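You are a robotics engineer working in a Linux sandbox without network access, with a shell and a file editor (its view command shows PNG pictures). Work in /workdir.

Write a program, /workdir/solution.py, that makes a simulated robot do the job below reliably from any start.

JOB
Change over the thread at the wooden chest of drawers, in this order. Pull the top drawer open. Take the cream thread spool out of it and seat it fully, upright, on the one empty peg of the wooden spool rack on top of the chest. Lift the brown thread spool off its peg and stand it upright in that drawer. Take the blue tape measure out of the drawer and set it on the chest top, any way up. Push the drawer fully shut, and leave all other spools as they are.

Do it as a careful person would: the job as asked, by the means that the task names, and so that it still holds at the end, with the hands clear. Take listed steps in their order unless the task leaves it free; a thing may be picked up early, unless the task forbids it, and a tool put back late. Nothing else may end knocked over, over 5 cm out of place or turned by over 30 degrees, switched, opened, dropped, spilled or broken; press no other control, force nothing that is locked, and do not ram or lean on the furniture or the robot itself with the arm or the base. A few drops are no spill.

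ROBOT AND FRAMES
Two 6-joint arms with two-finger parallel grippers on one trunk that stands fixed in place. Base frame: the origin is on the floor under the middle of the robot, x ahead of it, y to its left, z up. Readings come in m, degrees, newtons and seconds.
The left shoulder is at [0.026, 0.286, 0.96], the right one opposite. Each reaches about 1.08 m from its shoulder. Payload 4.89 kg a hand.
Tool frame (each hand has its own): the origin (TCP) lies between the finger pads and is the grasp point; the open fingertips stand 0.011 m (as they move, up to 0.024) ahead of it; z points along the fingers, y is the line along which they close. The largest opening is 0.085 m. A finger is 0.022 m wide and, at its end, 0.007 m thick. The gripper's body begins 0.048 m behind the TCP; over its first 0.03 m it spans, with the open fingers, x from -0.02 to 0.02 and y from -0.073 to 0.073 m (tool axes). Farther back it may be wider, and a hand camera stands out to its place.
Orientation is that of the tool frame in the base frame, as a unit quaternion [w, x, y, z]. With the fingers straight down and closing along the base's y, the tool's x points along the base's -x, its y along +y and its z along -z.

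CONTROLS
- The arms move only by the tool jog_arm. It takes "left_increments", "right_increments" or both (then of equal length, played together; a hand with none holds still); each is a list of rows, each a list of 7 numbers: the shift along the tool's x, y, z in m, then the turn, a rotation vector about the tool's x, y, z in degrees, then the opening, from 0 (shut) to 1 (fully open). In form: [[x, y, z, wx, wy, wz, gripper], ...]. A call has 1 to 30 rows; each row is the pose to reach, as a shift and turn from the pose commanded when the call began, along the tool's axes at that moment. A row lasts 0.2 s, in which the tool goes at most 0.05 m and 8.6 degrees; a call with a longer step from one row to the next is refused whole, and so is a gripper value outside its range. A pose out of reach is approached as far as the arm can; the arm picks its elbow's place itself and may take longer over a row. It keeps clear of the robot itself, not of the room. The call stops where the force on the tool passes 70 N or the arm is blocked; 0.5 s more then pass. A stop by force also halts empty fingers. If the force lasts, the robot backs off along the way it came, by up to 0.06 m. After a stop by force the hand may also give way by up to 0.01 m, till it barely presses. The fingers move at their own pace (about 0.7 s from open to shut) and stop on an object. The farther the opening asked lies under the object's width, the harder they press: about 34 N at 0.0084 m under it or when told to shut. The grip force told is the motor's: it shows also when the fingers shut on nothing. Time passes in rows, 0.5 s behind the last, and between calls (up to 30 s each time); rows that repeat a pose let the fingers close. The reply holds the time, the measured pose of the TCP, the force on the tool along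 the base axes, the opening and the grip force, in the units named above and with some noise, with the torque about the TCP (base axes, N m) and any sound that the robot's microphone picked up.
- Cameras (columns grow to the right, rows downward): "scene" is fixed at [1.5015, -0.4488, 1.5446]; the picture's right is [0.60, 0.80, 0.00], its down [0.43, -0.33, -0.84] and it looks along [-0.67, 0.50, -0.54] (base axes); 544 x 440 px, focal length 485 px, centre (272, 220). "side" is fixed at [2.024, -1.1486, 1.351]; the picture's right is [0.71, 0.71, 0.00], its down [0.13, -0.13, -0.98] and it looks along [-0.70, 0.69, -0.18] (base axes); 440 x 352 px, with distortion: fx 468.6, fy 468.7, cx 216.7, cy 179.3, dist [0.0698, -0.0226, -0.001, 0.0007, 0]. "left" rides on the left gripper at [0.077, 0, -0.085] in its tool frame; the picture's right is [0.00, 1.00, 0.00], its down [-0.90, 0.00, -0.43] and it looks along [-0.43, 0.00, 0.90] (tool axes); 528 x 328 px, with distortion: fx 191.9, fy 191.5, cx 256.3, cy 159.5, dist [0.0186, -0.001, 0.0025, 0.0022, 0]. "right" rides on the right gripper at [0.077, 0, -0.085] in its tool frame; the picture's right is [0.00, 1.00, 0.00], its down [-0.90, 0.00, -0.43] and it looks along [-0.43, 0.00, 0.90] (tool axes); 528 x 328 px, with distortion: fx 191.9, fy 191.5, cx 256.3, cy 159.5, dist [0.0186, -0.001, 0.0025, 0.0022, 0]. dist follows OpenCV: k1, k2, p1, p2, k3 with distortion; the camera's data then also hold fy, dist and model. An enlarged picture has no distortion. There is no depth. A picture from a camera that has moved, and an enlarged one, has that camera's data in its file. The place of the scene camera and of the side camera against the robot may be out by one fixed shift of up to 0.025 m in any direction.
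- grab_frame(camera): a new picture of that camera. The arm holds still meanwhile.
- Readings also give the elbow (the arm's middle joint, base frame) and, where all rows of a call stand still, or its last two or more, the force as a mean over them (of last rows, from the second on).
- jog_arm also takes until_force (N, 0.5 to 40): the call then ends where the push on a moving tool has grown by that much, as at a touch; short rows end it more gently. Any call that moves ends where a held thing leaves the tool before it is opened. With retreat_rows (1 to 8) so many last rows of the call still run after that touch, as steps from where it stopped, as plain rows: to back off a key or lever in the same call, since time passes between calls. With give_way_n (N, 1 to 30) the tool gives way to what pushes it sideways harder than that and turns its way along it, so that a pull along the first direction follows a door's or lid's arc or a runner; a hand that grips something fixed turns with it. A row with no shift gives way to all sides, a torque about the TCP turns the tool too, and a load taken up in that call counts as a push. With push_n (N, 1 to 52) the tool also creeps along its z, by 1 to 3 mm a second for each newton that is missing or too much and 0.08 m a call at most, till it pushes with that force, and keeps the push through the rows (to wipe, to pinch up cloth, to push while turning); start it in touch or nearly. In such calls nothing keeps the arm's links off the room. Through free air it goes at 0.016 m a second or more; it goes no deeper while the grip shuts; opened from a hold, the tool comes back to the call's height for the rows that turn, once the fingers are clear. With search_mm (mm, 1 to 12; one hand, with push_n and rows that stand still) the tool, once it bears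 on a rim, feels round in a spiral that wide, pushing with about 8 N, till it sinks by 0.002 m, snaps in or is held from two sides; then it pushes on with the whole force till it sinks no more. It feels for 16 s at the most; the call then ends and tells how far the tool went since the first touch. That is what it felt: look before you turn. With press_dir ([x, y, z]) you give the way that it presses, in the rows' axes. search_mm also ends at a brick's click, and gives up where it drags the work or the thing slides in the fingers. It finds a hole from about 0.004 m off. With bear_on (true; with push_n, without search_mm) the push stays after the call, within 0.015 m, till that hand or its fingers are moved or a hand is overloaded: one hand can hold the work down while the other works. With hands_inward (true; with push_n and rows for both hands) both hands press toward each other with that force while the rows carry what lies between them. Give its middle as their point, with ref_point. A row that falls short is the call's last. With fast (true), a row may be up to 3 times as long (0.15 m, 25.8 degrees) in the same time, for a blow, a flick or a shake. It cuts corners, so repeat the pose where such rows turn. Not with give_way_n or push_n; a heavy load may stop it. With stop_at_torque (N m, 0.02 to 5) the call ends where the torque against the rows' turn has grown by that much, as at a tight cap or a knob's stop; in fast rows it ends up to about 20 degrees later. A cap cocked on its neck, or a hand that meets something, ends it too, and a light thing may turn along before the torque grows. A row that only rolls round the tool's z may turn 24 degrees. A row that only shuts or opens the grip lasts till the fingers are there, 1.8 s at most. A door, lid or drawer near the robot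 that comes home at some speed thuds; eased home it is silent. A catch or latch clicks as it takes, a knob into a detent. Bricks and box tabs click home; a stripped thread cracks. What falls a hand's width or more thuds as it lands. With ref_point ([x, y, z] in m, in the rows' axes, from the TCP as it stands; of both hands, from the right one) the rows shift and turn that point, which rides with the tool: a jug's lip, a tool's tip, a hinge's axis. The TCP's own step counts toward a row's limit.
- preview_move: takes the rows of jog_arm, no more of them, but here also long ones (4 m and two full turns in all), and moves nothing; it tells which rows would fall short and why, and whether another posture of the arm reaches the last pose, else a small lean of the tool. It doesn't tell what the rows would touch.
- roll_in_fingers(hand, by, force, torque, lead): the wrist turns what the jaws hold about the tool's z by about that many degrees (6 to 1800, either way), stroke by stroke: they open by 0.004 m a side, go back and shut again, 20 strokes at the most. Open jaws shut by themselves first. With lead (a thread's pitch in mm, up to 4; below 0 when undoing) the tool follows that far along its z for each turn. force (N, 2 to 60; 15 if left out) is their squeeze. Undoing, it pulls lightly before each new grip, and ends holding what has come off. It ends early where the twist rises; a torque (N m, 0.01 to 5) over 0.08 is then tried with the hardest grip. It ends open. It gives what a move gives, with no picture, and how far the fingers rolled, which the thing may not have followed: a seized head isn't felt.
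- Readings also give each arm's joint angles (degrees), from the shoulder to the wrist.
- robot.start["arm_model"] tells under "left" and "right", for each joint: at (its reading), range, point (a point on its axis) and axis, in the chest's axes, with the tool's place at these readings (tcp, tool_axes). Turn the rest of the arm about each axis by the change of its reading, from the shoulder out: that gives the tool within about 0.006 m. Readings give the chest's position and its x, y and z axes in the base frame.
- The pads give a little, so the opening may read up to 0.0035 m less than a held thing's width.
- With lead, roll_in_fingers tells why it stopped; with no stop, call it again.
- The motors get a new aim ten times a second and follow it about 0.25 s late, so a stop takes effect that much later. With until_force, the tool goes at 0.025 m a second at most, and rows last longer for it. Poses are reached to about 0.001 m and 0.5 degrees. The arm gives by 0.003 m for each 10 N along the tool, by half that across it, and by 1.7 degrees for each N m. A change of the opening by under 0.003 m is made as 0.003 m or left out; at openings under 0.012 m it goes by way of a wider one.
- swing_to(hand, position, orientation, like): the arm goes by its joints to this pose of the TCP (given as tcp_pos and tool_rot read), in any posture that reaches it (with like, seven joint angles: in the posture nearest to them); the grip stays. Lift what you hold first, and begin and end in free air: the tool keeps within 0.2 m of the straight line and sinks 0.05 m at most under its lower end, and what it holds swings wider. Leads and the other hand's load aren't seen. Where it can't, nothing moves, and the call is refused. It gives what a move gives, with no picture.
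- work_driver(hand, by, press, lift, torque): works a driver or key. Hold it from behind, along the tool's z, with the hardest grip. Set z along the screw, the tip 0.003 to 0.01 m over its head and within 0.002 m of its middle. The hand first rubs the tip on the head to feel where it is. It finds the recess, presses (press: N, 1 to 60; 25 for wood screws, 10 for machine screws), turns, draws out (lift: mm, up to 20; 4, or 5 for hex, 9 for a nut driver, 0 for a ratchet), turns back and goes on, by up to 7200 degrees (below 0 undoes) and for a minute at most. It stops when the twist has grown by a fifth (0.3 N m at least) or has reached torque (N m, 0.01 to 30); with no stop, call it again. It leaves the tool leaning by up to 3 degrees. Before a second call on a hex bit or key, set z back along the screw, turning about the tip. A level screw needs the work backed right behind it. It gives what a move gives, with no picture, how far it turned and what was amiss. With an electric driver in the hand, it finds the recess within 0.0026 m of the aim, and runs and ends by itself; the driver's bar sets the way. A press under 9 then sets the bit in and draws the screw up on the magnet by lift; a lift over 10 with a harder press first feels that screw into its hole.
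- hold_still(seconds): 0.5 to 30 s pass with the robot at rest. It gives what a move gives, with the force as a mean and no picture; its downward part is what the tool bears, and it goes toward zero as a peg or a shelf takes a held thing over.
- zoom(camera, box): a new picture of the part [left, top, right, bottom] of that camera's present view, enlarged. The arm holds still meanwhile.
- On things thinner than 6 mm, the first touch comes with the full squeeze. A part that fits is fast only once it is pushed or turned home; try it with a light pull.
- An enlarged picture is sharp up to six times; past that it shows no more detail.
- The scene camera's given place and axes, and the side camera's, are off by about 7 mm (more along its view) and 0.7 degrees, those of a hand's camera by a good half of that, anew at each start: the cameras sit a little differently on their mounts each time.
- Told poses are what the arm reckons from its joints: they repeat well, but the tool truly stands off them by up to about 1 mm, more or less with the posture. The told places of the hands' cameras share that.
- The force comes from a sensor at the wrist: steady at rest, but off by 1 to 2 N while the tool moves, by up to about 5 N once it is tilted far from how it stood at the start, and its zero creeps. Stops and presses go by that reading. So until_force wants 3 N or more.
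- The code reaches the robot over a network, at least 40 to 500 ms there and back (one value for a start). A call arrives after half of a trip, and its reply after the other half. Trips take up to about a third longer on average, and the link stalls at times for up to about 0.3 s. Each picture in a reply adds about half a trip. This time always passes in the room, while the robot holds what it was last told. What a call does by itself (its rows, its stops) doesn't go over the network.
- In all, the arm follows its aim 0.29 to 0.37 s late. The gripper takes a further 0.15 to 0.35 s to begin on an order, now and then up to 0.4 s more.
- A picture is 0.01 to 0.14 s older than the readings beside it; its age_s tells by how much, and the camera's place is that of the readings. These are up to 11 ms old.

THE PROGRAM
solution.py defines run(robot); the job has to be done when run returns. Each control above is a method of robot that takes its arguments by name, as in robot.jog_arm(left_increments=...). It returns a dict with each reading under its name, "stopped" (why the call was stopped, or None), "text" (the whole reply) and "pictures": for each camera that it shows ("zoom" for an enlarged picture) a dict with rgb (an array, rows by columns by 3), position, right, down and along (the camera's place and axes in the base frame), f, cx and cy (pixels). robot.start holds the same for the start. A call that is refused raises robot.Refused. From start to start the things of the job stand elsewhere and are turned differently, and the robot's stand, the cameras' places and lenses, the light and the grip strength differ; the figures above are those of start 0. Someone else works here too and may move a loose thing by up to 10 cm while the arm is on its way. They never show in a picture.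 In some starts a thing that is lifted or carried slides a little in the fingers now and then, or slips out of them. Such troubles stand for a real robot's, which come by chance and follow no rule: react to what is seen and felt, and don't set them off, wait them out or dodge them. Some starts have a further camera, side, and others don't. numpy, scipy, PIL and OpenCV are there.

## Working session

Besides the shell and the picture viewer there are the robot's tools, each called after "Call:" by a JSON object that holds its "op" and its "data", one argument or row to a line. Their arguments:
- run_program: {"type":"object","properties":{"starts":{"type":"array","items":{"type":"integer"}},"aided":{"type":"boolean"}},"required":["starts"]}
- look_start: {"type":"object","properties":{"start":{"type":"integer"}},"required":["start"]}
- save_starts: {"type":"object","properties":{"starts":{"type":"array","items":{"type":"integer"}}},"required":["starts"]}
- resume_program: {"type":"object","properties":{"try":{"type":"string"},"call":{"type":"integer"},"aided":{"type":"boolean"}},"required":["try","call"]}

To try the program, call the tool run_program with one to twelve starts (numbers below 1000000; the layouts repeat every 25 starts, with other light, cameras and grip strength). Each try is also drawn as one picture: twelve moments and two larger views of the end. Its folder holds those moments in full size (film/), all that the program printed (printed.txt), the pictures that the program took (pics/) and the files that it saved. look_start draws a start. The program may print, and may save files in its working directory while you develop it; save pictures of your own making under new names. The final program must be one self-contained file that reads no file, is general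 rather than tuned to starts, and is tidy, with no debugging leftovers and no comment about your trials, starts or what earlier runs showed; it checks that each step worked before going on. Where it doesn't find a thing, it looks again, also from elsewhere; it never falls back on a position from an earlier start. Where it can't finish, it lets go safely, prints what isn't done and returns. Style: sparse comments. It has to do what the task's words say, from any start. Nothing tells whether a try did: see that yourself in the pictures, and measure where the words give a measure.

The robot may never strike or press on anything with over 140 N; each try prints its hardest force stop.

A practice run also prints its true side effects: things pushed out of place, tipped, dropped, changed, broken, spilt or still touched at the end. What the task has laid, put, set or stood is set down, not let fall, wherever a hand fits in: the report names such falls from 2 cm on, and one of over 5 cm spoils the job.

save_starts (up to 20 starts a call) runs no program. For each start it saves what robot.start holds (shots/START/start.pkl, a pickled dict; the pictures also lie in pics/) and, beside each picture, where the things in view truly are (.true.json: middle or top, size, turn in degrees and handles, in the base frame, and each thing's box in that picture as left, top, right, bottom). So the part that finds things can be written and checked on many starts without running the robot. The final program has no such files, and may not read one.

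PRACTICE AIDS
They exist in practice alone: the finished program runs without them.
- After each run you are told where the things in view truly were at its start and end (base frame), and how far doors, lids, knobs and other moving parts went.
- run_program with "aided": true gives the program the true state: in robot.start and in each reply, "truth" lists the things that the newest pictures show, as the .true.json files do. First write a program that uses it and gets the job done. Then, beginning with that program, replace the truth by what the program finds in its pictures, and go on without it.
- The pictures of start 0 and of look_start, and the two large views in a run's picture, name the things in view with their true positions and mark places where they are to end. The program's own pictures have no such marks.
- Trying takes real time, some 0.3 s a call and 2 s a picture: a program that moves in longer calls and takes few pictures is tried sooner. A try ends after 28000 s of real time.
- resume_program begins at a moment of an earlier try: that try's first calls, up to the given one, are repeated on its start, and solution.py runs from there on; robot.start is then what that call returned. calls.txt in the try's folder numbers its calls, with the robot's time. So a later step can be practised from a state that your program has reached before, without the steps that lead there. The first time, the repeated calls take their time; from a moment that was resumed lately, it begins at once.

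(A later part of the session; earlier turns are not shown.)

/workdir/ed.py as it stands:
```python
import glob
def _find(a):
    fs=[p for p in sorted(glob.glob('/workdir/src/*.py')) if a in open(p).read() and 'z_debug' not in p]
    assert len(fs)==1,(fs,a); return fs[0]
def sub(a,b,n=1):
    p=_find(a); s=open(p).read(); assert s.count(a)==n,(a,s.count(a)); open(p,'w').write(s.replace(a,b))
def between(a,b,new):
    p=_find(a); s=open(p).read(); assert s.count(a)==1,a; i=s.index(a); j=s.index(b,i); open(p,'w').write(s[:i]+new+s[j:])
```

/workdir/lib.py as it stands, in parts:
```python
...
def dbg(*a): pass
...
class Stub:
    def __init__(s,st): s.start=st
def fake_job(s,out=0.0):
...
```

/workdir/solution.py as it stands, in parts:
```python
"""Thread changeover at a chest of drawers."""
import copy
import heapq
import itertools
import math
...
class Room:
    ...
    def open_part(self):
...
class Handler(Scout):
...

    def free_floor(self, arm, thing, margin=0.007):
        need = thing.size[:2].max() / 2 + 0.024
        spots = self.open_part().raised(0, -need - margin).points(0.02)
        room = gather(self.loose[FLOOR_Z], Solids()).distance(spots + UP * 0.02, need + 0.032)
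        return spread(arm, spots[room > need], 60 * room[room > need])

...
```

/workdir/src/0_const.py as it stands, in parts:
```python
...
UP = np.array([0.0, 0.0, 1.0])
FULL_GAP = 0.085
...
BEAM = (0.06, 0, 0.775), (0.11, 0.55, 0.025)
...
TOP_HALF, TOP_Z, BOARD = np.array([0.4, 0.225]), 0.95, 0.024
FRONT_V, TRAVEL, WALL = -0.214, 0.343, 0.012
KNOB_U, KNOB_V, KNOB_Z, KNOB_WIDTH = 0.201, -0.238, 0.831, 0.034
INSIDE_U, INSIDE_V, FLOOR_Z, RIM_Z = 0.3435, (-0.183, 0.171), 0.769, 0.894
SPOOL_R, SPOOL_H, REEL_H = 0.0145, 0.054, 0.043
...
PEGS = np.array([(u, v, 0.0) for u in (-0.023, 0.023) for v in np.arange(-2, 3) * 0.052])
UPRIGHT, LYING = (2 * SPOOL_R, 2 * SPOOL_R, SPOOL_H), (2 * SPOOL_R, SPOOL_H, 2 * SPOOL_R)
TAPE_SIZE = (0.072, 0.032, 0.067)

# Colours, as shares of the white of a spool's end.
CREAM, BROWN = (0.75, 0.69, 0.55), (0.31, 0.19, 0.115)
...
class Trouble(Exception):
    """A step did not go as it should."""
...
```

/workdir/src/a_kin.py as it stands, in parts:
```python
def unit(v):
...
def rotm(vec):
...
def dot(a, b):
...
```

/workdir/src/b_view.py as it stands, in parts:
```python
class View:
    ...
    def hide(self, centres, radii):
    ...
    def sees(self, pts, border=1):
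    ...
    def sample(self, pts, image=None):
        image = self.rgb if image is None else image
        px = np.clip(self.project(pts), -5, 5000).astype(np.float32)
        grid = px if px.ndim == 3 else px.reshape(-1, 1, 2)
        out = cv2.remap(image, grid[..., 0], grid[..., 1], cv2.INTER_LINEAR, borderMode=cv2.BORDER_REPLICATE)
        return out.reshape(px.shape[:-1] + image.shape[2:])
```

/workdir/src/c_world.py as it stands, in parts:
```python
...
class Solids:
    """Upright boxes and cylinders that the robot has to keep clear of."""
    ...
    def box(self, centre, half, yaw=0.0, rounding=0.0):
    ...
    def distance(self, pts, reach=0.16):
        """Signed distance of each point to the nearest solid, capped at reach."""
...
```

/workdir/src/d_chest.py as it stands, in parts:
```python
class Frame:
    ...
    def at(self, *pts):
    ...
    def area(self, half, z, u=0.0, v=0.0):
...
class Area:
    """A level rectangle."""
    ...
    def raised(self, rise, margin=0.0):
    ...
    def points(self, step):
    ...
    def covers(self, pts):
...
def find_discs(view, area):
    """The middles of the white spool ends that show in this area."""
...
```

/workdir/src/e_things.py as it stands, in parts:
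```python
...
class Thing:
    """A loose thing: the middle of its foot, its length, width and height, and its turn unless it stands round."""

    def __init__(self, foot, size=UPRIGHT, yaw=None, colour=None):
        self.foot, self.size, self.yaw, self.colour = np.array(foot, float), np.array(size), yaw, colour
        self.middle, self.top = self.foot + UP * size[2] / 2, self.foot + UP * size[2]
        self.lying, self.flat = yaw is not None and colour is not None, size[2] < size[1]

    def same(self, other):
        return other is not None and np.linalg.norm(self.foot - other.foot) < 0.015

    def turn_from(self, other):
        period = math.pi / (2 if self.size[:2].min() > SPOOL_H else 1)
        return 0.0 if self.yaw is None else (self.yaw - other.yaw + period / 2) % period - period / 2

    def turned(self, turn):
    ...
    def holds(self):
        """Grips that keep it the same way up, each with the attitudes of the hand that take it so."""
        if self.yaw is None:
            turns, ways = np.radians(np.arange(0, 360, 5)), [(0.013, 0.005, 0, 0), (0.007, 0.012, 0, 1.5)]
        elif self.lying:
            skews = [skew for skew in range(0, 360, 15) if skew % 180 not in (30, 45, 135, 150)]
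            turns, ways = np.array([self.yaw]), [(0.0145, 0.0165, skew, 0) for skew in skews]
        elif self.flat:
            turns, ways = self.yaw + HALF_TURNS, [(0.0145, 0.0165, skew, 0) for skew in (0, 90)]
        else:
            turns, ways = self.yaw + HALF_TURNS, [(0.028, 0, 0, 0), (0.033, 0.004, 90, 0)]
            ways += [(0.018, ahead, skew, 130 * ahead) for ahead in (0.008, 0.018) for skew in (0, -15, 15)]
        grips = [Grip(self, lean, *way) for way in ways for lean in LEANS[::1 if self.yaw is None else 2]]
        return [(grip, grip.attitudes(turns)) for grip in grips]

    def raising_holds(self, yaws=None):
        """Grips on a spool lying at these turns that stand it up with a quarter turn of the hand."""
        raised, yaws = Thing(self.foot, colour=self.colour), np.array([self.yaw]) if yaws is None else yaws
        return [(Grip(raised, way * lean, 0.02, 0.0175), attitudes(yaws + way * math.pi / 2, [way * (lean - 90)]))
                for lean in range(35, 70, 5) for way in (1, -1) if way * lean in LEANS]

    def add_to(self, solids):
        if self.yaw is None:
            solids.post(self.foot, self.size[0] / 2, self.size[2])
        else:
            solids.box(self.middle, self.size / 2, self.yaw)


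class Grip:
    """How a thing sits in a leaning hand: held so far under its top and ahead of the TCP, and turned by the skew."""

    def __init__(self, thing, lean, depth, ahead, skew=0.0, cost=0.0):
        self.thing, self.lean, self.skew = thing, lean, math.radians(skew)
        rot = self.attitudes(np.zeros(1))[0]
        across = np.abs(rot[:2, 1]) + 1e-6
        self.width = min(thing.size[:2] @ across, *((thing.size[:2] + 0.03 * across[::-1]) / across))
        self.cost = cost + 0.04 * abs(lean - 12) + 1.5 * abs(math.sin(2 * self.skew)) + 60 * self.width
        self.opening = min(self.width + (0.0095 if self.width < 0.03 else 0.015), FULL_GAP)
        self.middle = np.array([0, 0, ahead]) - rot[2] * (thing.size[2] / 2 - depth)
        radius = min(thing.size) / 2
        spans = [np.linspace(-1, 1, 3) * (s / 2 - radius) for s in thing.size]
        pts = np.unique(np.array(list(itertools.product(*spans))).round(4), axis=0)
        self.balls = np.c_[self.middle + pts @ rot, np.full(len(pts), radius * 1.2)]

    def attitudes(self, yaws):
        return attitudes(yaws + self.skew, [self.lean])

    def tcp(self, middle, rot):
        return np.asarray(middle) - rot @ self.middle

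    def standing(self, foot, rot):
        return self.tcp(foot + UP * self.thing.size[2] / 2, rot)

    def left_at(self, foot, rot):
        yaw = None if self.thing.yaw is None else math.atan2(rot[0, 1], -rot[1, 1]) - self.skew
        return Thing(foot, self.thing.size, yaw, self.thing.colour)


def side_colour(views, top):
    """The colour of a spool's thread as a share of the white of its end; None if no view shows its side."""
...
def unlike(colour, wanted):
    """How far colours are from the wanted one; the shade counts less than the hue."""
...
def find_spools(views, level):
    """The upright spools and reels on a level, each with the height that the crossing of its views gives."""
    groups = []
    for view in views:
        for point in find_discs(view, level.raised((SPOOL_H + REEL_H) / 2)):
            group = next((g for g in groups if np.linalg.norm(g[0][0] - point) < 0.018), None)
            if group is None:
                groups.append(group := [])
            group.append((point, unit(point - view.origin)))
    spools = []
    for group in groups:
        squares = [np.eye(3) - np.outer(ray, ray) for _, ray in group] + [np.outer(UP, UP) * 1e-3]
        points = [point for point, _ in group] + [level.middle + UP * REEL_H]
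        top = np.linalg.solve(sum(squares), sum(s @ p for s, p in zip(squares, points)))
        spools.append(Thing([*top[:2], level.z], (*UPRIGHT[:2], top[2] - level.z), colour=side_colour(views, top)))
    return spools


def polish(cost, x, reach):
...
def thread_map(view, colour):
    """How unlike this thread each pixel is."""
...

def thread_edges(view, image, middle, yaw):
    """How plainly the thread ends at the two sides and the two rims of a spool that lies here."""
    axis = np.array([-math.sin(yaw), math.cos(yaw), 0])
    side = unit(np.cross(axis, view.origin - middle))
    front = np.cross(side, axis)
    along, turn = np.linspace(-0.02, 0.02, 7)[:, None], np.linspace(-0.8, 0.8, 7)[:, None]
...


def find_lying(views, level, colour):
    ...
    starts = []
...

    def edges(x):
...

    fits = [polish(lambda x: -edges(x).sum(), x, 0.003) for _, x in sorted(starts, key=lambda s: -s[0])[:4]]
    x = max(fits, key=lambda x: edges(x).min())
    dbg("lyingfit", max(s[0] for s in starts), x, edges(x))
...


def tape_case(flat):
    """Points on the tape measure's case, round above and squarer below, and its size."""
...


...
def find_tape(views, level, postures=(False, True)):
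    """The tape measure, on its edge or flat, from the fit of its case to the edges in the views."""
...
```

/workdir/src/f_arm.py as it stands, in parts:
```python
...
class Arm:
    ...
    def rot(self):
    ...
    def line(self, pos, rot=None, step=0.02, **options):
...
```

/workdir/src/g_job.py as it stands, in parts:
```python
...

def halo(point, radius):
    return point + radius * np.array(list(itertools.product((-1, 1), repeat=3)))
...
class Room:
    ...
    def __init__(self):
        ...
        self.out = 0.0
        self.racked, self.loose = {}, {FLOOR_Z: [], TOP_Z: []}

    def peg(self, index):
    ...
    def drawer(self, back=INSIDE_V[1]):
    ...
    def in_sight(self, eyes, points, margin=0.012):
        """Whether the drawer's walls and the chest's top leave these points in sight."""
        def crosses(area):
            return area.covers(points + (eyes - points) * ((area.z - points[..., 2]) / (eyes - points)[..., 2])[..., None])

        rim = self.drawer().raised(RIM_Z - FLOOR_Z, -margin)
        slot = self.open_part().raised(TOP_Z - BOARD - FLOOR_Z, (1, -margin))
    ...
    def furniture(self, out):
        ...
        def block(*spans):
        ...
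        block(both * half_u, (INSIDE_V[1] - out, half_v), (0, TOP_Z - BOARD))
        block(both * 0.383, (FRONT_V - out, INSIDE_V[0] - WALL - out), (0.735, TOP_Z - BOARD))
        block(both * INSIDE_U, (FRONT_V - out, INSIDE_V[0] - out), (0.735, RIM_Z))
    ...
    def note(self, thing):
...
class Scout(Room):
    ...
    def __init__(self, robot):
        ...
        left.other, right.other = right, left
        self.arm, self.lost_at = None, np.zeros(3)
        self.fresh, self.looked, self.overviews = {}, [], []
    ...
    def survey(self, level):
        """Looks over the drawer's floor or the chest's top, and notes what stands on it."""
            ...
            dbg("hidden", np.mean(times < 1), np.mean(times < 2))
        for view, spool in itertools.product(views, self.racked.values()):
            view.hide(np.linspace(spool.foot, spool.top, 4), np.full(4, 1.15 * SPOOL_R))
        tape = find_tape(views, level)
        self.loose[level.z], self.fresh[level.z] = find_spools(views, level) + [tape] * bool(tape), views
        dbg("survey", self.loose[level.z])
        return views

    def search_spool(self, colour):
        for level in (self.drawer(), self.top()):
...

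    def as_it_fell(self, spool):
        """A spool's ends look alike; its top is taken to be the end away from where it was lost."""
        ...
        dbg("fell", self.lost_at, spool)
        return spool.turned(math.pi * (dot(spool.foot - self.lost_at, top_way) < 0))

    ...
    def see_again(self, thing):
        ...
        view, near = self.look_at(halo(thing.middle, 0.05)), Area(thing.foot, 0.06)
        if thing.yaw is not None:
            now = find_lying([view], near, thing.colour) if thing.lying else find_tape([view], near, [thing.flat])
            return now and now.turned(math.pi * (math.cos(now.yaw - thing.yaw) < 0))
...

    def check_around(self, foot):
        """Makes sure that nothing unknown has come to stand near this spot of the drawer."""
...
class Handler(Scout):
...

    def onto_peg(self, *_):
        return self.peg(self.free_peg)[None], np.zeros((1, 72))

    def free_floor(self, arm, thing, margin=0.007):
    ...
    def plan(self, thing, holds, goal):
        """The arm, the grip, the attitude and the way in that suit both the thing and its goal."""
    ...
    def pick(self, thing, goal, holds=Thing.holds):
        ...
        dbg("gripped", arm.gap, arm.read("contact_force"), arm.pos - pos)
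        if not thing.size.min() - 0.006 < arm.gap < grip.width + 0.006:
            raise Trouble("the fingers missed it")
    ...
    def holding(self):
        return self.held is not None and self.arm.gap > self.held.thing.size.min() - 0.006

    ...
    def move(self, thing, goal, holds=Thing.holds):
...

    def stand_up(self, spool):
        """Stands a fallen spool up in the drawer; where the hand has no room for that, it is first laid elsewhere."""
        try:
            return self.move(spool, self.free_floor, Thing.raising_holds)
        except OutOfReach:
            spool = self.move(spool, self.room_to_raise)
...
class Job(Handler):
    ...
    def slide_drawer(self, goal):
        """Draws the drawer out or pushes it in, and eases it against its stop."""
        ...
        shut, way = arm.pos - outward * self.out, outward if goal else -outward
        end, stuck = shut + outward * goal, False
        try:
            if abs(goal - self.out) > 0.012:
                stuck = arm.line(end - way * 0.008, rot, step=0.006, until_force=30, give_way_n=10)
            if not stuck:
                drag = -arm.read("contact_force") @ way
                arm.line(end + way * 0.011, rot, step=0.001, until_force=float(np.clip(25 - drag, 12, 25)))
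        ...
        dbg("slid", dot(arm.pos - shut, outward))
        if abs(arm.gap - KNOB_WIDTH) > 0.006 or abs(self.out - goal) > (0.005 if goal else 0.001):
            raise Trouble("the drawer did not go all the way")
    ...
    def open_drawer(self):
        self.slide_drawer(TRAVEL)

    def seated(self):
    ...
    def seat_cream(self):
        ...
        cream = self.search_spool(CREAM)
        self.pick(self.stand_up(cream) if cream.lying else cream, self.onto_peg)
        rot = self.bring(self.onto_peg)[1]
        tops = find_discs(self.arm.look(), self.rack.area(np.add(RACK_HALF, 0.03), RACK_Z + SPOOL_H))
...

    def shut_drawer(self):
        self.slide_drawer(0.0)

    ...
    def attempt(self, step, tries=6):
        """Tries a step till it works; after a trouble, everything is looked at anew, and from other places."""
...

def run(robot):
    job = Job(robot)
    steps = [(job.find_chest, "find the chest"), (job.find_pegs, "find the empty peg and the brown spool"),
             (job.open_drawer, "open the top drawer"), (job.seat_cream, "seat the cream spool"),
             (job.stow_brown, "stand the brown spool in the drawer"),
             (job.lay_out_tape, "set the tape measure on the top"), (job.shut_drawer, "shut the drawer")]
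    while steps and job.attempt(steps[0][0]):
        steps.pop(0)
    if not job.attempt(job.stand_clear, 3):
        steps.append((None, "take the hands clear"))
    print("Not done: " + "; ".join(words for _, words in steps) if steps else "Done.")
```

View /workdir/v/a.png

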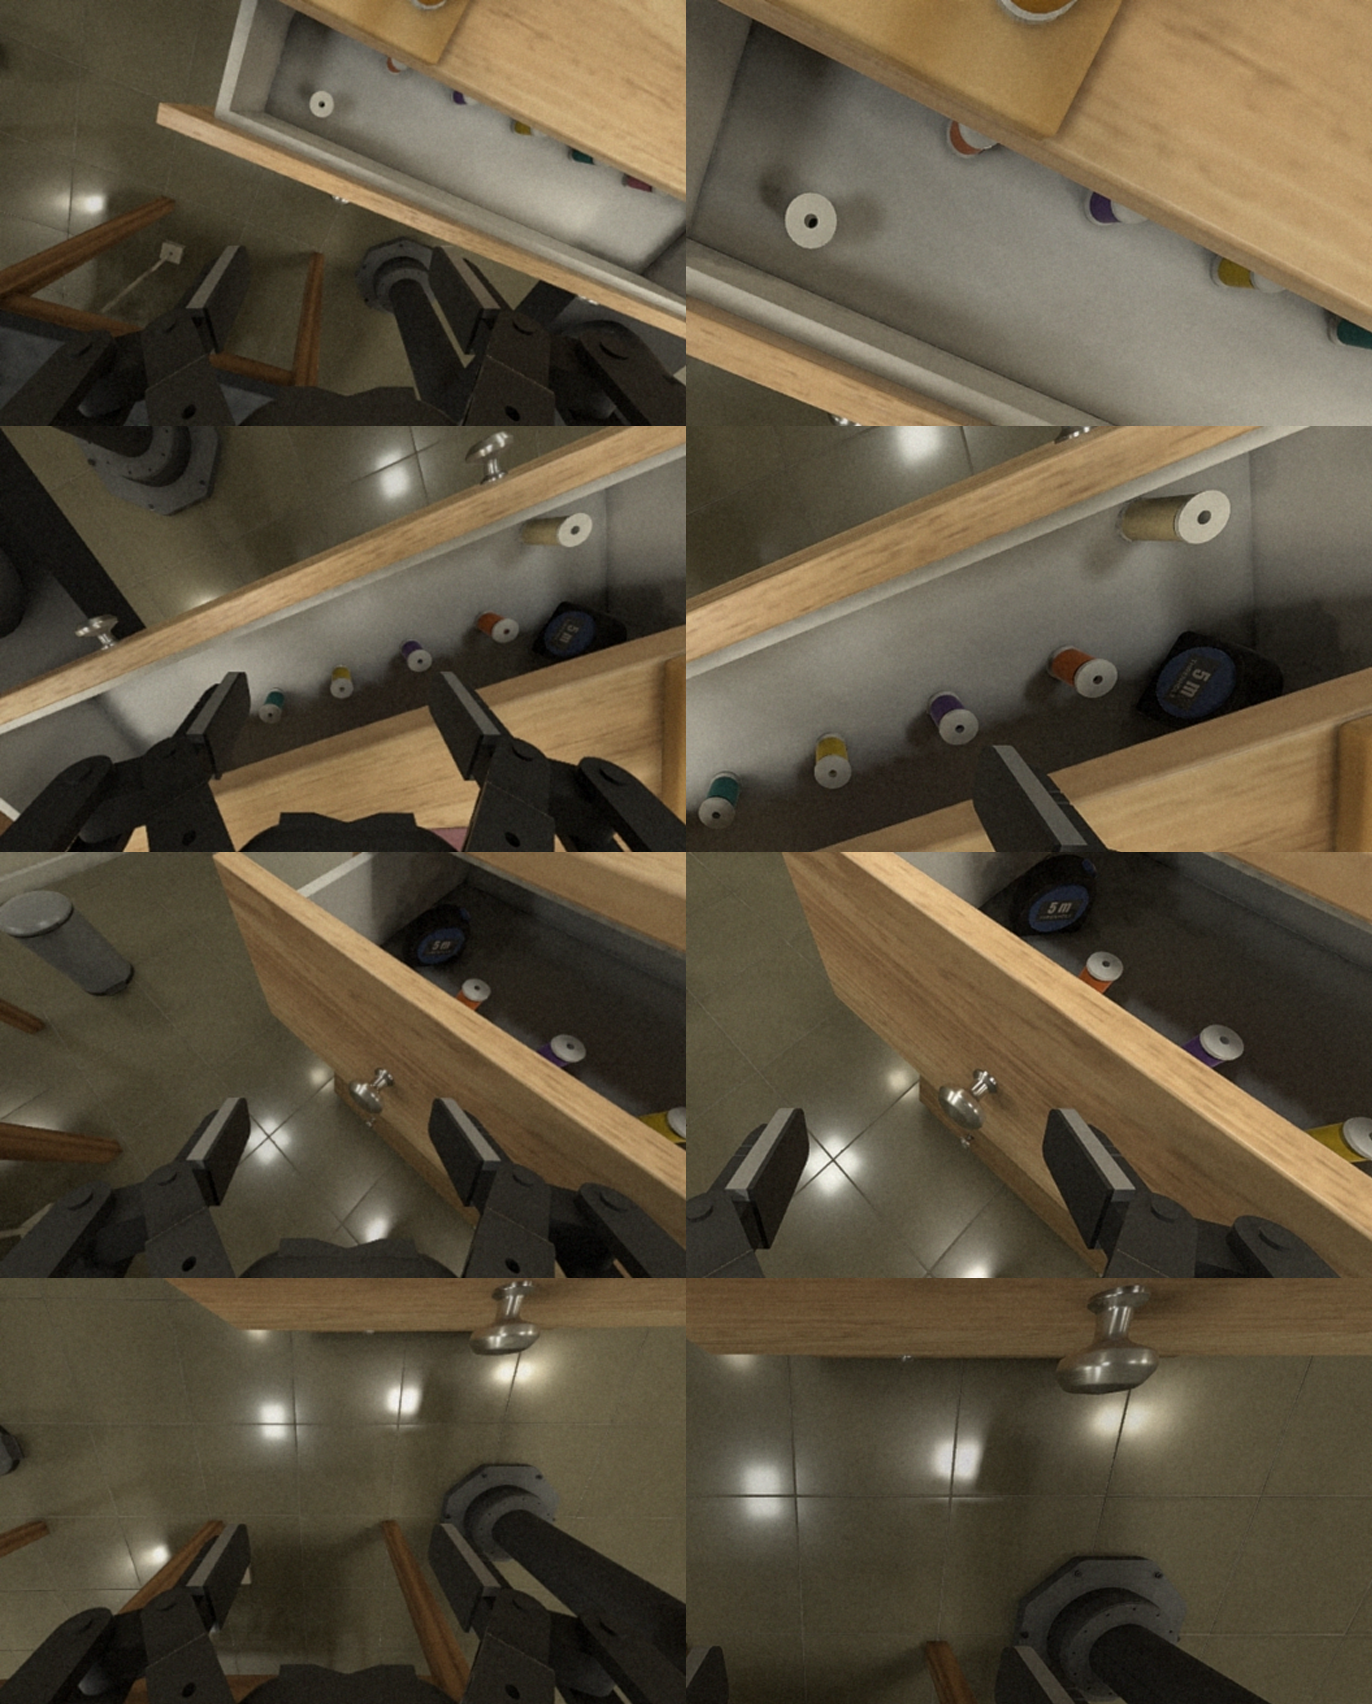

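```bash
cd /workdir && cat > e3.py <<'E'
from ed import *
# core balls of a thing
sub('''    def add_to(self, solids):
''','''    def core(self):
        """The centres, in its own axes, and the radius of balls that fill it."""
        radius = self.size.min() / 2
        spans = [np.linspace(-1, 1, 3) * (s / 2 - radius) for s in self.size]
        return np.unique(np.round(list(itertools.product(*spans)), 4), axis=0), 1.2 * radius

    def hide_in(self, views):
        centres, radius = self.core()
        for view in views:
            view.hide(self.middle + centres @ rotm(UP * (self.yaw or 0)).T, np.full(len(centres), radius + 0.002))

    def add_to(self, solids):
''')
between('''    def __init__(self, thing, lean, depth, ahead, skew=0.0, cost=0.0):''','''    def tcp(self, middle, rot):''','''    def __init__(self, thing, lean, depth, ahead, skew=0, cost=0.0):
        self.thing, self.lean = thing, lean
        # The pads square a thing up as they close on it.
        self.skew, self.twist = math.radians(90 * round(skew / 90)), math.radians(skew - 90 * round(skew / 90))
        across = np.abs(self.attitudes(np.array([self.twist]))[0, :2, 1]) + 1e-6
        self.width = min(thing.size[:2] @ across, *((thing.size[:2] + 0.03 * across[::-1]) / across))
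        self.cost = cost + 0.04 * abs(lean - 12) + 1.5 * abs(math.sin(2 * self.twist)) + 60 * self.width
        self.opening = min(self.width + (0.0095 if self.width < 0.03 else 0.015), FULL_GAP)
        rot, (centres, radius) = self.attitudes(np.zeros(1))[0], thing.core()
        self.middle = np.array([0, 0, ahead]) - rot[2] * (thing.size[2] / 2 - depth)
        self.balls = np.c_[self.middle + centres @ rot, np.full(len(centres), radius)]

    def attitudes(self, yaws):
        return attitudes(yaws + self.skew, [self.lean])

''')
sub('''        return [(grip, grip.attitudes(turns)) for grip in grips]''','''        return [(grip, grip.attitudes(turns + grip.twist)) for grip in grips]''')
sub('''        for view, spool in itertools.product(views, self.racked.values()):
            view.hide(np.linspace(spool.foot, spool.top, 4), np.full(4, 1.15 * SPOOL_R))
''','''        for spool in self.racked.values():
            spool.hide_in(views)
''')
sub('''        dbg("survey", self.loose[level.z])
''','''        dbg("survey", self.loose[level.z])
        for thing in self.loose[level.z]:
            thing.hide_in(views)
''')
sub('''    fits = [polish(lambda x: -edges(x).sum(), x, 0.003) for _, x in sorted(starts, key=lambda s: -s[0])[:4]]
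''','''    fits = [polish(lambda x: -edges(x).sum(), x + shift * np.array([-math.sin(x[2]), math.cos(x[2]), 0]), 0.003)
            for _, x in sorted(starts, key=lambda s: -s[0])[:4] for shift in (0, -0.008, 0.008)]
''')
# the robot's beam in the drawer's way
sub('''            if abs(goal - self.out) > 0.012:
                stuck = arm.line(end - way * 0.008, rot, step=0.006, until_force=30, give_way_n=10)
            if not stuck:
''','''            if abs(goal - self.out) > 0.012:
                stuck = arm.line(end - way * 0.008 * to_stop, rot, step=0.006, until_force=30, give_way_n=10)
            if to_stop and not stuck:
''')
sub('''        end, stuck = shut + outward * goal, False
''','''        end, to_stop, stuck = shut + outward * goal, goal in (0, TRAVEL), False
''')
sub('''abs(self.out - goal) > (0.005 if goal else 0.001):''','''abs(self.out - goal) > (0.008 if goal else 0.001):''')
sub('''        self.slide_drawer(TRAVEL)
''','''        """Opens the drawer all the way, or as far as the robot's own beam leaves room."""
        beam, outs = Solids(), np.linspace(0, TRAVEL, 70)
        beam.box(*BEAM)
        fronts = np.array([self.chest.area((FRONT_U, 0), BEAM[0][2], v=FRONT_V - out).points(0.02) for out in outs])
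        self.slide_drawer(outs[np.minimum.accumulate(beam.distance(fronts).min(1)) > 0.004].max(initial=0.0))
''')
sub('''block(both * 0.383, (FRONT_V''','''block(both * FRONT_U, (FRONT_V''')
sub('''FRONT_V, TRAVEL, WALL = -0.214, 0.343, 0.012''','''FRONT_U, FRONT_V, TRAVEL, WALL = 0.383, -0.214, 0.343, 0.012''')
E
python3 e3.py; cat > t44.py <<'E'
from lib import *
for s in range(25):
    j=fake_job(s); j.slide_drawer=lambda g: print(s,g,g==TRAVEL,end='; '); j.open_drawer()
j=fake_job(24,0.124)
for k in range(5): j.note(Thing(j.chest.at(-.2+.1*k,-.18,FLOOR_Z),(.028,.028,.043)))
c=Thing(j.chest.at(-.2698,-.2657,FLOOR_Z),colour=CREAM); j.note(c)
try: print(j.plan(c,c.holds(),j.onto_peg))
except Trouble as e: print(e)
E
python3 t44.py
```

```text
0 0.343 True; 1 0.343 True; 2 0.343 True; 3 0.343 True; 4 0.343 True; 5 0.343 True; 6 0.343 True; 7 0.343 True; 8 0.343 True; 9 0.343 True; 10 0.343 True; 11 0.343 True; 12 0.343 True; 13 0.343 True; 14 0.343 True; 15 0.343 True; 16 0.343 True; 17 0.343 True; 18 0.343 True; 19 0.343 True; 20 0.343 True; 21 0.343 True; 22 0.343 True; 23 0.343 True; 24 0.1242753623188406 False; it is out of the hands' reach
```

```bash
cd /workdir && cat > t45.py <<'E'
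from lib import *
import os,re,sys
rows=[]
for run in sorted(os.listdir('runs')):
    if run[:3] <(sys.argv[1] if len(sys.argv)>1 else '014') or not os.path.exists(f'runs/{run}/log.txt'): continue
    for l in open(f'runs/{run}/log.txt'):
        m=re.match(r'    T\(\[(.*?)\],h([\d.]+),c\[(.*?)\]\)',l)
        if m:
            c=np.array(m[3].split(),float); rows.append((float(m[2]),float(unlike(c,BROWN)),float(unlike(c,CREAM)),run,c))
print(len(rows))
print('brownish'); 
for r in sorted(rows,key=lambda r:r[1])[:40]: print(' ',r[0],round(r[1],3),r[3],r[4])
print('creamish')
R=sorted(rows,key=lambda r:r[2]); n=sum(r[0]>.049 and r[2]<.3 for r in R)
for r in R[n-12:n+8]: print(' ',r[0],round(r[2],3),r[3],r[4])
h=np.array([r[0] for r in rows]); print(np.histogram(h,np.arange(.034,.062,.002)))
E
python3 t45.py
```

```text
280
brownish
  0.0546 0.107 014_start3 [0.31 0.21 0.14]
  0.0539 0.142 014_start7 [0.29 0.2  0.14]
  0.0619 0.166 014_start13 [0.35 0.25 0.17]
  0.0554 0.22 014_start13 [0.27 0.2  0.15]
  0.0433 0.223 014_start13 [0.42 0.27 0.21]
  0.0456 0.231 015_start15 [0.54 0.32 0.2 ]
  0.0437 0.233 014_start2 [0.54 0.32 0.19]
  0.0462 0.24 015_start20 [0.55 0.32 0.21]
  0.0433 0.242 015_start22 [0.54 0.32 0.22]
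  0.0437 0.245 014_start1 [0.55 0.34 0.21]
  0.0457 0.258 016_start20 [0.54 0.3  0.16]
  0.0427 0.259 014_start3 [0.56 0.33 0.23]
  0.0459 0.259 016_start20 [0.56 0.34 0.23]
  0.0433 0.26 015_start4 [0.58 0.32 0.2 ]
  0.0438 0.268 014_start3 [0.59 0.34 0.21]
  0.0432 0.269 015_start16 [0.56 0.34 0.24]
  0.0437 0.274 016_start1 [0.57 0.34 0.18]
  0.043 0.275 014_start0 [0.57 0.36 0.24]
  0.0432 0.278 014_start7 [0.55 0.34 0.25]
  0.0431 0.282 014_start4 [0.6  0.32 0.19]
  0.0433 0.285 014_start7 [0.58 0.35 0.25]
  0.0431 0.29 016_start17 [0.62 0.35 0.21]
  0.0435 0.295 016_start16 [0.61 0.36 0.25]
  0.0476 0.297 016_start20 [0.59 0.32 0.17]
  0.0434 0.3 016_start17 [0.59 0.34 0.26]
  0.0543 0.301 014_start13 [0.36 0.28 0.22]
  0.0434 0.301 015_start17 [0.6  0.35 0.26]
  0.0486 0.307 014_start13 [0.55 0.35 0.27]
  0.0434 0.31 014_start4 [0.64 0.34 0.2 ]
  0.044 0.311 016_start17 [0.6  0.37 0.27]
  0.0441 0.316 015_start18 [0.64 0.39 0.26]
  0.0459 0.323 016_start20 [0.61 0.34 0.17]
  0.0557 0.324 016_start17 [0.34 0.26 0.22]
  0.0457 0.328 015_start16 [0.61 0.4  0.28]
  0.0464 0.332 015_start16 [0.62 0.34 0.17]
  0.0433 0.339 016_start20 [0.61 0.33 0.16]
  0.0406 0.349 014_start4 [0.62 0.4  0.3 ]
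  0.0429 0.354 014_start4 [0.65 0.37 0.18]
  0.0374 0.356 015_start23 [0.52 0.45 0.21]
  0.0414 0.357 015_start16 [0.66 0.36 0.18]
creamish
  0.057 0.077 015_start16 [0.63 0.59 0.47]
  0.0573 0.077 016_start20 [0.64 0.59 0.46]
  0.0557 0.08 014_start1 [0.63 0.59 0.49]
  0.0545 0.083 016_start1 [0.63 0.6  0.5 ]
  0.0551 0.086 014_start2 [0.62 0.58 0.48]
  0.0545 0.087 016_start16 [0.62 0.57 0.46]
  0.0538 0.099 014_start4 [0.6  0.56 0.45]
  0.0572 0.103 015_start20 [0.6  0.55 0.44]
  0.0541 0.107 015_start4 [0.59 0.55 0.44]
  0.0414 0.111 015_start8 [0.68 0.58 0.54]
  0.054 0.116 016_start8 [0.58 0.55 0.46]
  0.0511 0.119 014_start13 [0.73 0.57 0.51]
  0.055 0.14 015_start8 [0.55 0.52 0.44]
  0.0538 0.148 014_start3 [0.54 0.5  0.42]
  0.0485 0.156 014_start13 [0.53 0.49 0.4 ]
  0.0485 0.156 015_start13 [0.53 0.49 0.4 ]
  0.0453 0.157 014_start4 [0.65 0.5  0.44]
  0.0543 0.165 015_start8 [0.61 0.52 0.38]
  0.0545 0.167 016_start18 [1.04 0.98 0.8 ]
  0.0437 0.181 015_start8 [0.59 0.47 0.38]
(array([  1,   3,   4,  19, 112,  62,  21,  23,   2,   9,  19,   3,   0]), array([0.034, 0.036, 0.038, 0.04 , 0.042, 0.044, 0.046, 0.048, 0.05 , 0.052, 0.054, 0.056, 0.058, 0.06 ]))
```

```bash
cd /workdir && grep -h "gripped" runs/01[456]*/log.txt | awk '{print $5}' | sort | uniq -c | tr '\n' ';'; echo; grep -h -B3 "TROUBLE" runs/01[456]*/log.txt | grep -E "jog|TROUBLE" | cut -c1-260 | head -50
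```

```text
      1 0.0168;      2 0.0271;      1 0.0275;      3 0.0279;      2 0.0280;      1 0.0281;      4 0.0285;      2 0.0287;     17 0.0288;      6 0.0289;      6 0.0291;      8 0.0292;      3 0.0293;      1 0.0318;      1 0.0319;     13 0.0320;      4 0.0321;      1 0.0541;      4 0.0720;      1 0.0721;      1 0.0728;      1 0.0730;
[78 224 332] TROUBLE it is out of the hands' reach
[94 260 387] TROUBLE it is out of the hands' reach
[115 317 469] TROUBLE it is no longer where it was
[132 354 527] TROUBLE it is no longer where it was
[58 172 283]  jog left 24 [0.464  0.2941 0.9503] [ 1.7 -0.1 -1.8] 0.0163 {} stopped in row 24 (left hand): the held thing left the tool; the commanded pose is now the measured one
[58 172 283] TROUBLE the left arm was stopped: stopped in row 24 (left hand): the held thing left the tool; the commanded pose is now the measured one
[57 158 250]  jog left 15 [1.0125 0.15   1.0854] [ 0.5  2.3 -0.6] 0.0384 {} None
[58 158 251] TROUBLE it is no longer where it was
[79 219 331]  jog left 15 [1.0122 0.15   1.0841] [ 0.2  2.4 -1. ] 0.0384 {} None
[80 219 332] TROUBLE it is no longer where it was
[111 290 435]  jog left 15 [1.015  0.1506 1.0843] [ 0.5  3.2 -1.3] 0.0391 {} None
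[112 290 436] TROUBLE it is no longer where it was
[135 350 520]  jog left 15 [1.0126 0.1493 1.0845] [-0.1  2.8 -1.1] 0.0384 {} None
[136 350 521] TROUBLE it is no longer where it was
[156 399 585]  jog left 15 [1.0126 0.1497 1.0845] [ 0.3  2.6 -0.6] 0.0380 {} None
[157 399 586] TROUBLE it is no longer where it was
[76 200 302]  jog left 16 [0.758  0.2392 1.121 ] [-2.3 -1.6  0.5] 0.0204 {} stopped in row 13 (left hand): the held thing left the tool; the commanded pose is now the measured one
[76 200 302] TROUBLE the left arm was stopped: stopped in row 13 (left hand): the held thing left the tool; the commanded pose is now the measured one
[39 82 150]  jog left 13 [ 0.5508 -0.0589  1.0709] [ 0.4  0.4 -0.7] 0.0393 {} None
[40 82 151] TROUBLE it is no longer where it was
[73 150 263]  jog left 22 [0.901  0.3314 1.074 ] [-0.7  0.2 -0.9] 0.0288 {} None
[74 150 265] TROUBLE the rack is not as it was
[2 9 17]  jog left 23 [0.584  0.3245 1.3363] [ 0.7  1.1 -0.5] 0.0852 {} None
[3 9 19] TROUBLE the spool rack was not found
[12 25 47] TROUBLE the rack does not show a brown spool and one empty peg
[15 39 66]  jog right 12 [ 0.5152 -0.3628  1.3592] [ 0.   0.  -0.5] 0.0852 {} None
[16 39 68] TROUBLE the spool rack was not found
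[25 67 108] TROUBLE the rack does not show a brown spool and one empty peg
[33 90 139] TROUBLE the rack does not show a brown spool and one empty peg
[3 12 19]  jog left 16 [0.6275 0.0681 1.3357] [-1.  -0.3  0.9] 0.0853 {} None
[4 12 20] TROUBLE the spool rack was not found
[47 121 195]  jog right 15 [0.7251 0.1059 1.074 ] [ 0.4 -0.1 -0.3] 0.0289 {} None
[48 121 197] TROUBLE the rack is not as it was
[100 223 351]  jog left 11 [0.6592 0.1297 0.9964] [-0.3  0.1 -0.5] 0.0386 {'until_force': 4} None
[101 224 352]  jog left 1 [0.6592 0.1296 0.9964] [-0.1  0.1 -0.5] 0.0168 {} None
[101 224 352] TROUBLE the fingers missed it
[44 123 224]  jog left 9 [0.8365 0.3832 1.0626] [ 0.8 -0.1  0.3] 0.0171 {} stopped in row 6 (left hand): the held thing left the tool; the commanded pose is now the measured one
[44 123 224] TROUBLE the left arm was stopped: stopped in row 6 (left hand): the held thing left the tool; the commanded pose is now the measured one
[107 265 474]  jog left 1 [0.7753 0.495  0.8064] [0.2 0.  0.9] 0.0720 {} None
[108 267 478]  jog left 11 [0.7755 0.4951 0.9048] [0.4 0.2 0.4] 0.0372 {} stopped in row 9 (left hand): the held thing left the tool; the commanded pose is now the measured one
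[108 267 478] TROUBLE the left arm was stopped: stopped in row 9 (left hand): the held thing left the tool; the commanded pose is now the measured one
[6 14 27] TROUBLE the spool rack was not found
[44 134 244]  jog left 22 [0.8486 0.3804 1.0557] [ 0.5  0.1 -0.1] 0.0168 {} stopped in row 16 (left hand): the held thing left the tool; the commanded pose is now the measured one
[44 134 244] TROUBLE the left arm was stopped: stopped in row 16 (left hand): the held thing left the tool; the commanded pose is now the measured one
[77 206 381] TROUBLE the spool was not found
[101 253 484] TROUBLE the spool was not found
[131 325 627] TROUBLE it is out of the hands' reach
```

```bash
cd /workdir && cat > e3.py <<'E'
from ed import *
sub('''UPRIGHT, LYING = (2 * SPOOL_R, 2 * SPOOL_R, SPOOL_H), (2 * SPOOL_R, SPOOL_H, 2 * SPOOL_R)
TAPE_SIZE = (0.072, 0.032, 0.067)
''','''SPOOL_SIZE, TAPE_SIZE = (2 * SPOOL_R, 2 * SPOOL_R, SPOOL_H), (0.072, 0.032, 0.067)
''')
sub('size=UPRIGHT, yaw=None','size=SPOOL_SIZE, yaw=None')
sub('''        self.lying, self.flat = yaw is not None and colour is not None, size[2] < size[1]

    def same(self, other):
        return other is not None and np.linalg.norm(self.foot - other.foot) < 0.015
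''','''        self.lying, self.flat = yaw is not None and colour is not None, size[2] < size[1]
        self.length = max(size)

    def same(self, other, within=0.015):
        return other is not None and np.linalg.norm(self.foot - other.foot) < within

    def is_reel(self):
        return self.length < (SPOOL_H + REEL_H) / 2
''')
sub('''        raised, yaws = Thing(self.foot, colour=self.colour), np.array([self.yaw]) if yaws is None else yaws
''','''        raised, yaws = upright(self.foot, self.length, self.colour), np.array([self.yaw]) if yaws is None else yaws
''')
sub('''class Grip:
''','''def upright(foot, height, colour):
    return Thing(foot, (*SPOOL_SIZE[:2], height), colour=colour)


class Grip:
''')
sub('''Thing([*top[:2], level.z], (*UPRIGHT[:2], top[2] - level.z), colour=side_colour(views, top))''','''upright([*top[:2], level.z], top[2] - level.z, side_colour(views, top))''')
between('def thread_edges(','def tape_case','''def thread_edges(view, image, middle, yaw, length):
    """How plainly the thread ends at the two sides and the two rims of a spool that lies here."""
    axis = np.array([-math.sin(yaw), math.cos(yaw), 0])
    side = unit(np.cross(axis, view.origin - middle))
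    steps = np.linspace(-1, 1, 7)[:, None]
    line = steps * axis * (length / 2 - 0.007)
    arc = SPOOL_R * (np.cos(0.8 * steps) * np.cross(side, axis) + np.sin(0.8 * steps) * side)
    pts = middle + np.array([[line + s * side * (SPOOL_R - 0.001 + d) for s in (-1, 1)]
                             + [arc + s * axis * (length / 2 - 0.0035 + d) for s in (-1, 1)]
                             for d in (-0.0025, 0.0025)])
    inner, outer = view.sample_seen(pts, image)
    return outer - inner


def find_lying(views, level, colour, length):
    """The spool of this colour that lies on its side on a level, or None."""
    step, images = 0.002, [thread_map(view, colour) for view in views]
    grid = level.raised(1.3 * SPOOL_R, 0.02).grid(step)
    flats = np.array([view.sample_seen(grid, image) for view, image in zip(views, images)])
    flat = (np.nansum(flats, 0) + 0.003) / (np.isfinite(flats).sum(0) + 0.01)
    v, u = np.mgrid[-18:19, -18:19] * step
    body, end = length / 2 - 0.008, length / 2 + 0.004
    patches = [(0, 0, body, 0.009)] + [(0, s * 0.021, body, 0.003) for s in (-1, 1)]
    patches += [(s * end, 0, 0.004, 0.009) for s in (-1, 1)]
    starts = []
    for yaw in np.arange(16) * math.pi / 16:
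        across, along = u * math.cos(yaw) + v * math.sin(yaw), v * math.cos(yaw) - u * math.sin(yaw)
        kernels = [(np.abs(along - a) <= half_a) & (np.abs(across - b) <= half_b) for a, b, half_a, half_b in patches]
        inside, *around = (cv2.filter2D(flat, -1, kernel / kernel.sum()) for kernel in kernels)
        score = np.min(around, 0) - 1.3 * inside
        starts.append((score.max(), np.r_[grid.reshape(-1, 3)[score.argmax(), :2], level.yaw + yaw]))

    def edges(x):
        middle = np.r_[x[:2], level.z + SPOOL_R]
        steps = np.hstack([thread_edges(view, image, middle, x[2], length) for view, image in zip(views, images)])
        return np.nansum(steps, 1) / np.maximum(np.isfinite(steps).sum(1), 7)

    fits = [polish(lambda x: -edges(x).sum(), x + shift * np.array([-math.sin(x[2]), math.cos(x[2]), 0]), 0.003)
            for _, x in sorted(starts, key=lambda s: -s[0])[:4] for shift in (0, -0.008, 0.008)]
    x = max(fits, key=lambda x: edges(x).min())
    dbg("lyingfit", max(s[0] for s in starts), x, edges(x))
    return Thing([*x[:2], level.z], (2 * SPOOL_R, length, 2 * SPOOL_R), x[2], colour) if edges(x).min() > 0.04 else None


''')
sub('''        return out.reshape(px.shape[:-1] + image.shape[2:])
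''','''        return out.reshape(px.shape[:-1] + image.shape[2:])

    def sample_seen(self, pts, image):
        return np.where(self.sees(pts), self.sample(pts, image), math.nan)
''')
between('    def search_spool(self, colour):','    def as_it_fell','''    def search_spool(self, colour, height=SPOOL_H):
        """The spool or reel of this colour, standing or lying; reels that stand in their places are passed over."""
        for level in (self.drawer(), self.top()):
            views = self.survey(level)
            spools = [thing for thing in self.loose[level.z] if thing.yaw is None
                      and thing.is_reel() == (height < SPOOL_H) and not any(map(thing.same, self.reels))]
            best = min(spools, default=None,
                       key=lambda spool: unlike(spool.colour, colour) + 15 * abs(spool.length - height))
            if best and unlike(best.colour, colour) < 0.36:
                return upright(best.foot, height, colour)
            lying = find_lying(views, level, colour, height)
            if lying:
                lying = self.as_it_fell(lying)
                self.note(lying)
                return lying
        raise Trouble("the spool was not found")

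''')
sub('''        self.racked, self.loose = {}, {FLOOR_Z: [], TOP_Z: []}''','''        self.racked, self.loose, self.reels = {}, {FLOOR_Z: [], TOP_Z: []}, []''')
sub('self.arm, self.lost_at = None, np.zeros(3)','self.arm = self.lost_at = None')
sub('''        return spool.turned(math.pi * (dot(spool.foot - self.lost_at, top_way) < 0))''','''        return spool.turned(math.pi * (self.lost_at is not None and dot(spool.foot - self.lost_at, top_way) < 0))''')
between('''        if thing.yaw is not None:
            now = find_lying(''','''    def check_around''','''        if thing.yaw is None:
            tops = find_discs(view, Area(thing.top, 0.03))
            return next(filter(thing.same, (upright(top - UP * thing.length, thing.length, thing.colour)
                                            for top in tops)), None)
        if thing.lying:
            now = find_lying([view], near, thing.colour, thing.length)
        else:
            now = find_tape([view], near, [thing.flat])
        return now and now.turned(math.pi * (math.cos(now.yaw - thing.yaw) < 0))

''')
sub('''        if not thing.size.min() - 0.006 < arm.gap < grip.width + 0.006:''','''        if not arm.opening + 0.004 < arm.gap < grip.width + 0.006:''')
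sub('''self.arm.gap > self.held.thing.size.min() - 0.006''','''self.arm.gap > self.arm.opening + 0.004''')
sub('''    def onto_peg(self, *_):
        return self.peg(self.free_peg)[None], np.zeros((1, 72))
''','''    def onto_peg(self, *_):
        return exactly(self.peg(self.free_peg))
''')
sub('''def halo(point, radius):''','''def exactly(spot):
    return spot[None], np.zeros((1, 72))


def halo(point, radius):''')
sub('''    def stand_up(self, spool):
        """Stands a fallen spool up in the drawer; where the hand has no room for that, it is first laid elsewhere."""
''','''    def stand_up(self, spool):
        """Stands a fallen spool up in the drawer; where the hand has no room for that, it is first laid elsewhere."""
        if not spool.lying:
            return spool
''')
sub('''        self.pick(self.stand_up(cream) if cream.lying else cream, self.onto_peg)
''','''        self.reels = self.reels or [thing for thing in self.loose[FLOOR_Z] if thing.is_reel()]
        self.pick(self.stand_up(cream), self.onto_peg)
''')
sub('''    def shut_drawer(self):
''','''    def tidy_drawer(self):
        """Stands up again, or puts back, what a falling thing has upset in the drawer."""
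        if self.lost_at is None:
            return
        self.fresh.pop(FLOOR_Z, None)
        self.stand_up(self.search_spool(BROWN))
        for reel in self.reels:
            if reel.colour is not None and not any(reel.same(thing, 0.04) for thing in self.loose[FLOOR_Z]):
                dbg("strayed", reel)
                self.move(self.stand_up(self.search_spool(reel.colour, REEL_H)), lambda *_: exactly(reel.foot))

    def shut_drawer(self):
''')
between('def run(robot):','    print("Not done','''def run(robot):
    job = Job(robot)
    steps = [(job.find_chest, "find the chest"),
             (job.find_pegs, "find the empty peg and the brown spool"),
             (job.open_drawer, "open the top drawer"),
             (job.seat_cream, "seat the cream spool"),
             (job.stow_brown, "stand the brown spool in the drawer"),
             (job.lay_out_tape, "set the tape measure on the top"),
             (job.shut_drawer, "shut the drawer")]
    undone = []
    for step, words in steps:
        if step == job.shut_drawer and not undone and not job.attempt(job.tidy_drawer, 3):
            print("Not done: put right what a fall may have upset in the drawer")
        if undone or not job.attempt(step):
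            undone.append(words)
    if not job.attempt(job.stand_clear, 3):
        undone.append("take the hands clear")
''')
sub('''"; ".join(words for _, words in steps) if steps else''','''"; ".join(undone) if undone else''')
E
python3 e3.py; tail -22 src/g_job.py; grep -n "UPRIGHT\|LYING" src/*
```

```text
                self.fresh.clear()
        return False


def run(robot):
    job = Job(robot)
    steps = [(job.find_chest, "find the chest"),
             (job.find_pegs, "find the empty peg and the brown spool"),
             (job.open_drawer, "open the top drawer"),
             (job.seat_cream, "seat the cream spool"),
             (job.stow_brown, "stand the brown spool in the drawer"),
             (job.lay_out_tape, "set the tape measure on the top"),
             (job.shut_drawer, "shut the drawer")]
    undone = []
    for step, words in steps:
        if step == job.shut_drawer and not undone and not job.attempt(job.tidy_drawer, 3):
            print("Not done: put right what a fall may have upset in the drawer")
        if undone or not job.attempt(step):
            undone.append(words)
    if not job.attempt(job.stand_clear, 3):
        undone.append("take the hands clear")
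    print("Not done: " + "; ".join(undone) if undone else "Done.")
```

```bash
cd /workdir && cat > e3.py <<'E'
from ed import *
between('''             (job.shut_drawer, "shut the drawer")]''','''    if not job.attempt(job.stand_clear''','''             (job.tidy_drawer, "put right what a fall may have upset in the drawer"),
             (job.shut_drawer, "shut the drawer")]
    undone, stuck = [], False
    for step, words in steps:
        if stuck or not job.attempt(step):
            undone.append(words)
            stuck = stuck or step != job.tidy_drawer
''')
sub('''        self.fresh.pop(FLOOR_Z, None)
''','')
sub('''                self.move(self.stand_up(self.search_spool(reel.colour, REEL_H)), lambda *_: exactly(reel.foot))
''','''                strayed = self.stand_up(self.search_spool(reel.colour, REEL_H))
                self.move(strayed, functools.partial(self.free_floor, area=Area(reel.foot, 0.02)))
''')
sub('import copy\n','import copy\nimport functools\n')
sub('''def exactly(spot):
    return spot[None], np.zeros((1, 72))


''','')
sub('''        return exactly(self.peg(self.free_peg))''','''        return self.peg(self.free_peg)[None], np.zeros((1, 72))''')
sub('''    def free_floor(self, arm, thing, margin=0.007):
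        need = thing.size[:2].max() / 2 + 0.024
        spots = self.open_part().raised(0, -need - margin).points(0.02)
''','''    def free_floor(self, arm, thing, margin=0.007, area=None):
        need = thing.size[:2].max() / 2 + 0.024
        spots = (area or self.open_part().raised(0, -need - margin)).points(0.02)
''')
E
python3 e3.py; python3 build.py final; awk 'length>120{print FILENAME": "FNR": "length}' solution.py; awk 'length>120' src/*.py | grep -v dbg
```

```text
1663 lines
solution.py: 448: 124
solution.py: 1065: 123
solution.py: 1205: 121
    return middle if 0.002 < edge.mean() < 0.0058 and edge.std() < 0.0009 and np.ptp(colour) < 0.32 * colour.max() else None
            return area.covers(points + (eyes - points) * ((area.z - points[..., 2]) / (eyes - points)[..., 2])[..., None])
        (best, brown), (second, _) = sorted((unlike(spool.colour, BROWN), peg) for peg, spool in self.racked.items())[:2]
    if isinstance(a, Thing): return f"T({a.foot},h{a.size[2]:.4f}" + (f",yaw{math.degrees(a.yaw):.1f}" if a.yaw is not None else "") + (f",c{np.round(a.colour,2)}" if a.colour is not None else "") + ")"
    if isinstance(a, dict) and a and isinstance(next(iter(a.values())), Thing): return "".join(f"\n    {k}: {_fmt(v)}" for k, v in a.items())
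        _VIEWS.append(dict(view=view.__dict__, arm=arm.name, pos=arm.pos, rot=arm.rot, gap=arm.gap, truth=arm.link.readings.get("truth"), eye=arm.eye_error, out=_JOB[0].out))
        if np.allclose(key, np.r_[robot.start["left_tcp_pos"], robot.start["right_tcp_pos"]], atol=2e-4): _FAULTS.extend(faults)
    return "tape" if t.colour is None and t.yaw is not None else "cream" if t.colour is not None and t.colour[1] > 0.4 else "brown"
```

```bash
cd /workdir && cat > e3.py <<'E'
from ed import *
sub('''    return middle if 0.002 < edge.mean() < 0.0058 and edge.std() < 0.0009 and np.ptp(colour) < 0.32 * colour.max() else None
''','''    is_round, is_white = 0.002 < edge.mean() < 0.0058 and edge.std() < 0.0009, np.ptp(colour) < 0.32 * colour.max()
    return middle if is_round and is_white else None
''')
sub('''        def crosses(area):
            return area.covers(points + (eyes - points) * ((area.z - points[..., 2]) / (eyes - points)[..., 2])[..., None])
''','''        def crosses(area):
            sight = eyes - points
            return area.covers(points + sight * (area.z - points[..., 2:]) / sight[..., 2:])
''')
sub('''        (best, brown), (second, _) = sorted((unlike(spool.colour, BROWN), peg) for peg, spool in self.racked.items())[:2]
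''','''        ranking = sorted((unlike(spool.colour, BROWN), peg) for peg, spool in self.racked.items())
        (best, brown), (second, _) = ranking[:2]
''')
E
python3 e3.py; python3 build.py dev "{25:[('tape',-.09,-.385,.875)],26:[('tape',-.005,-.41,.875)],30:[('cream',-.105,-.39,.87)]}"
```

```text
1756 lines
```

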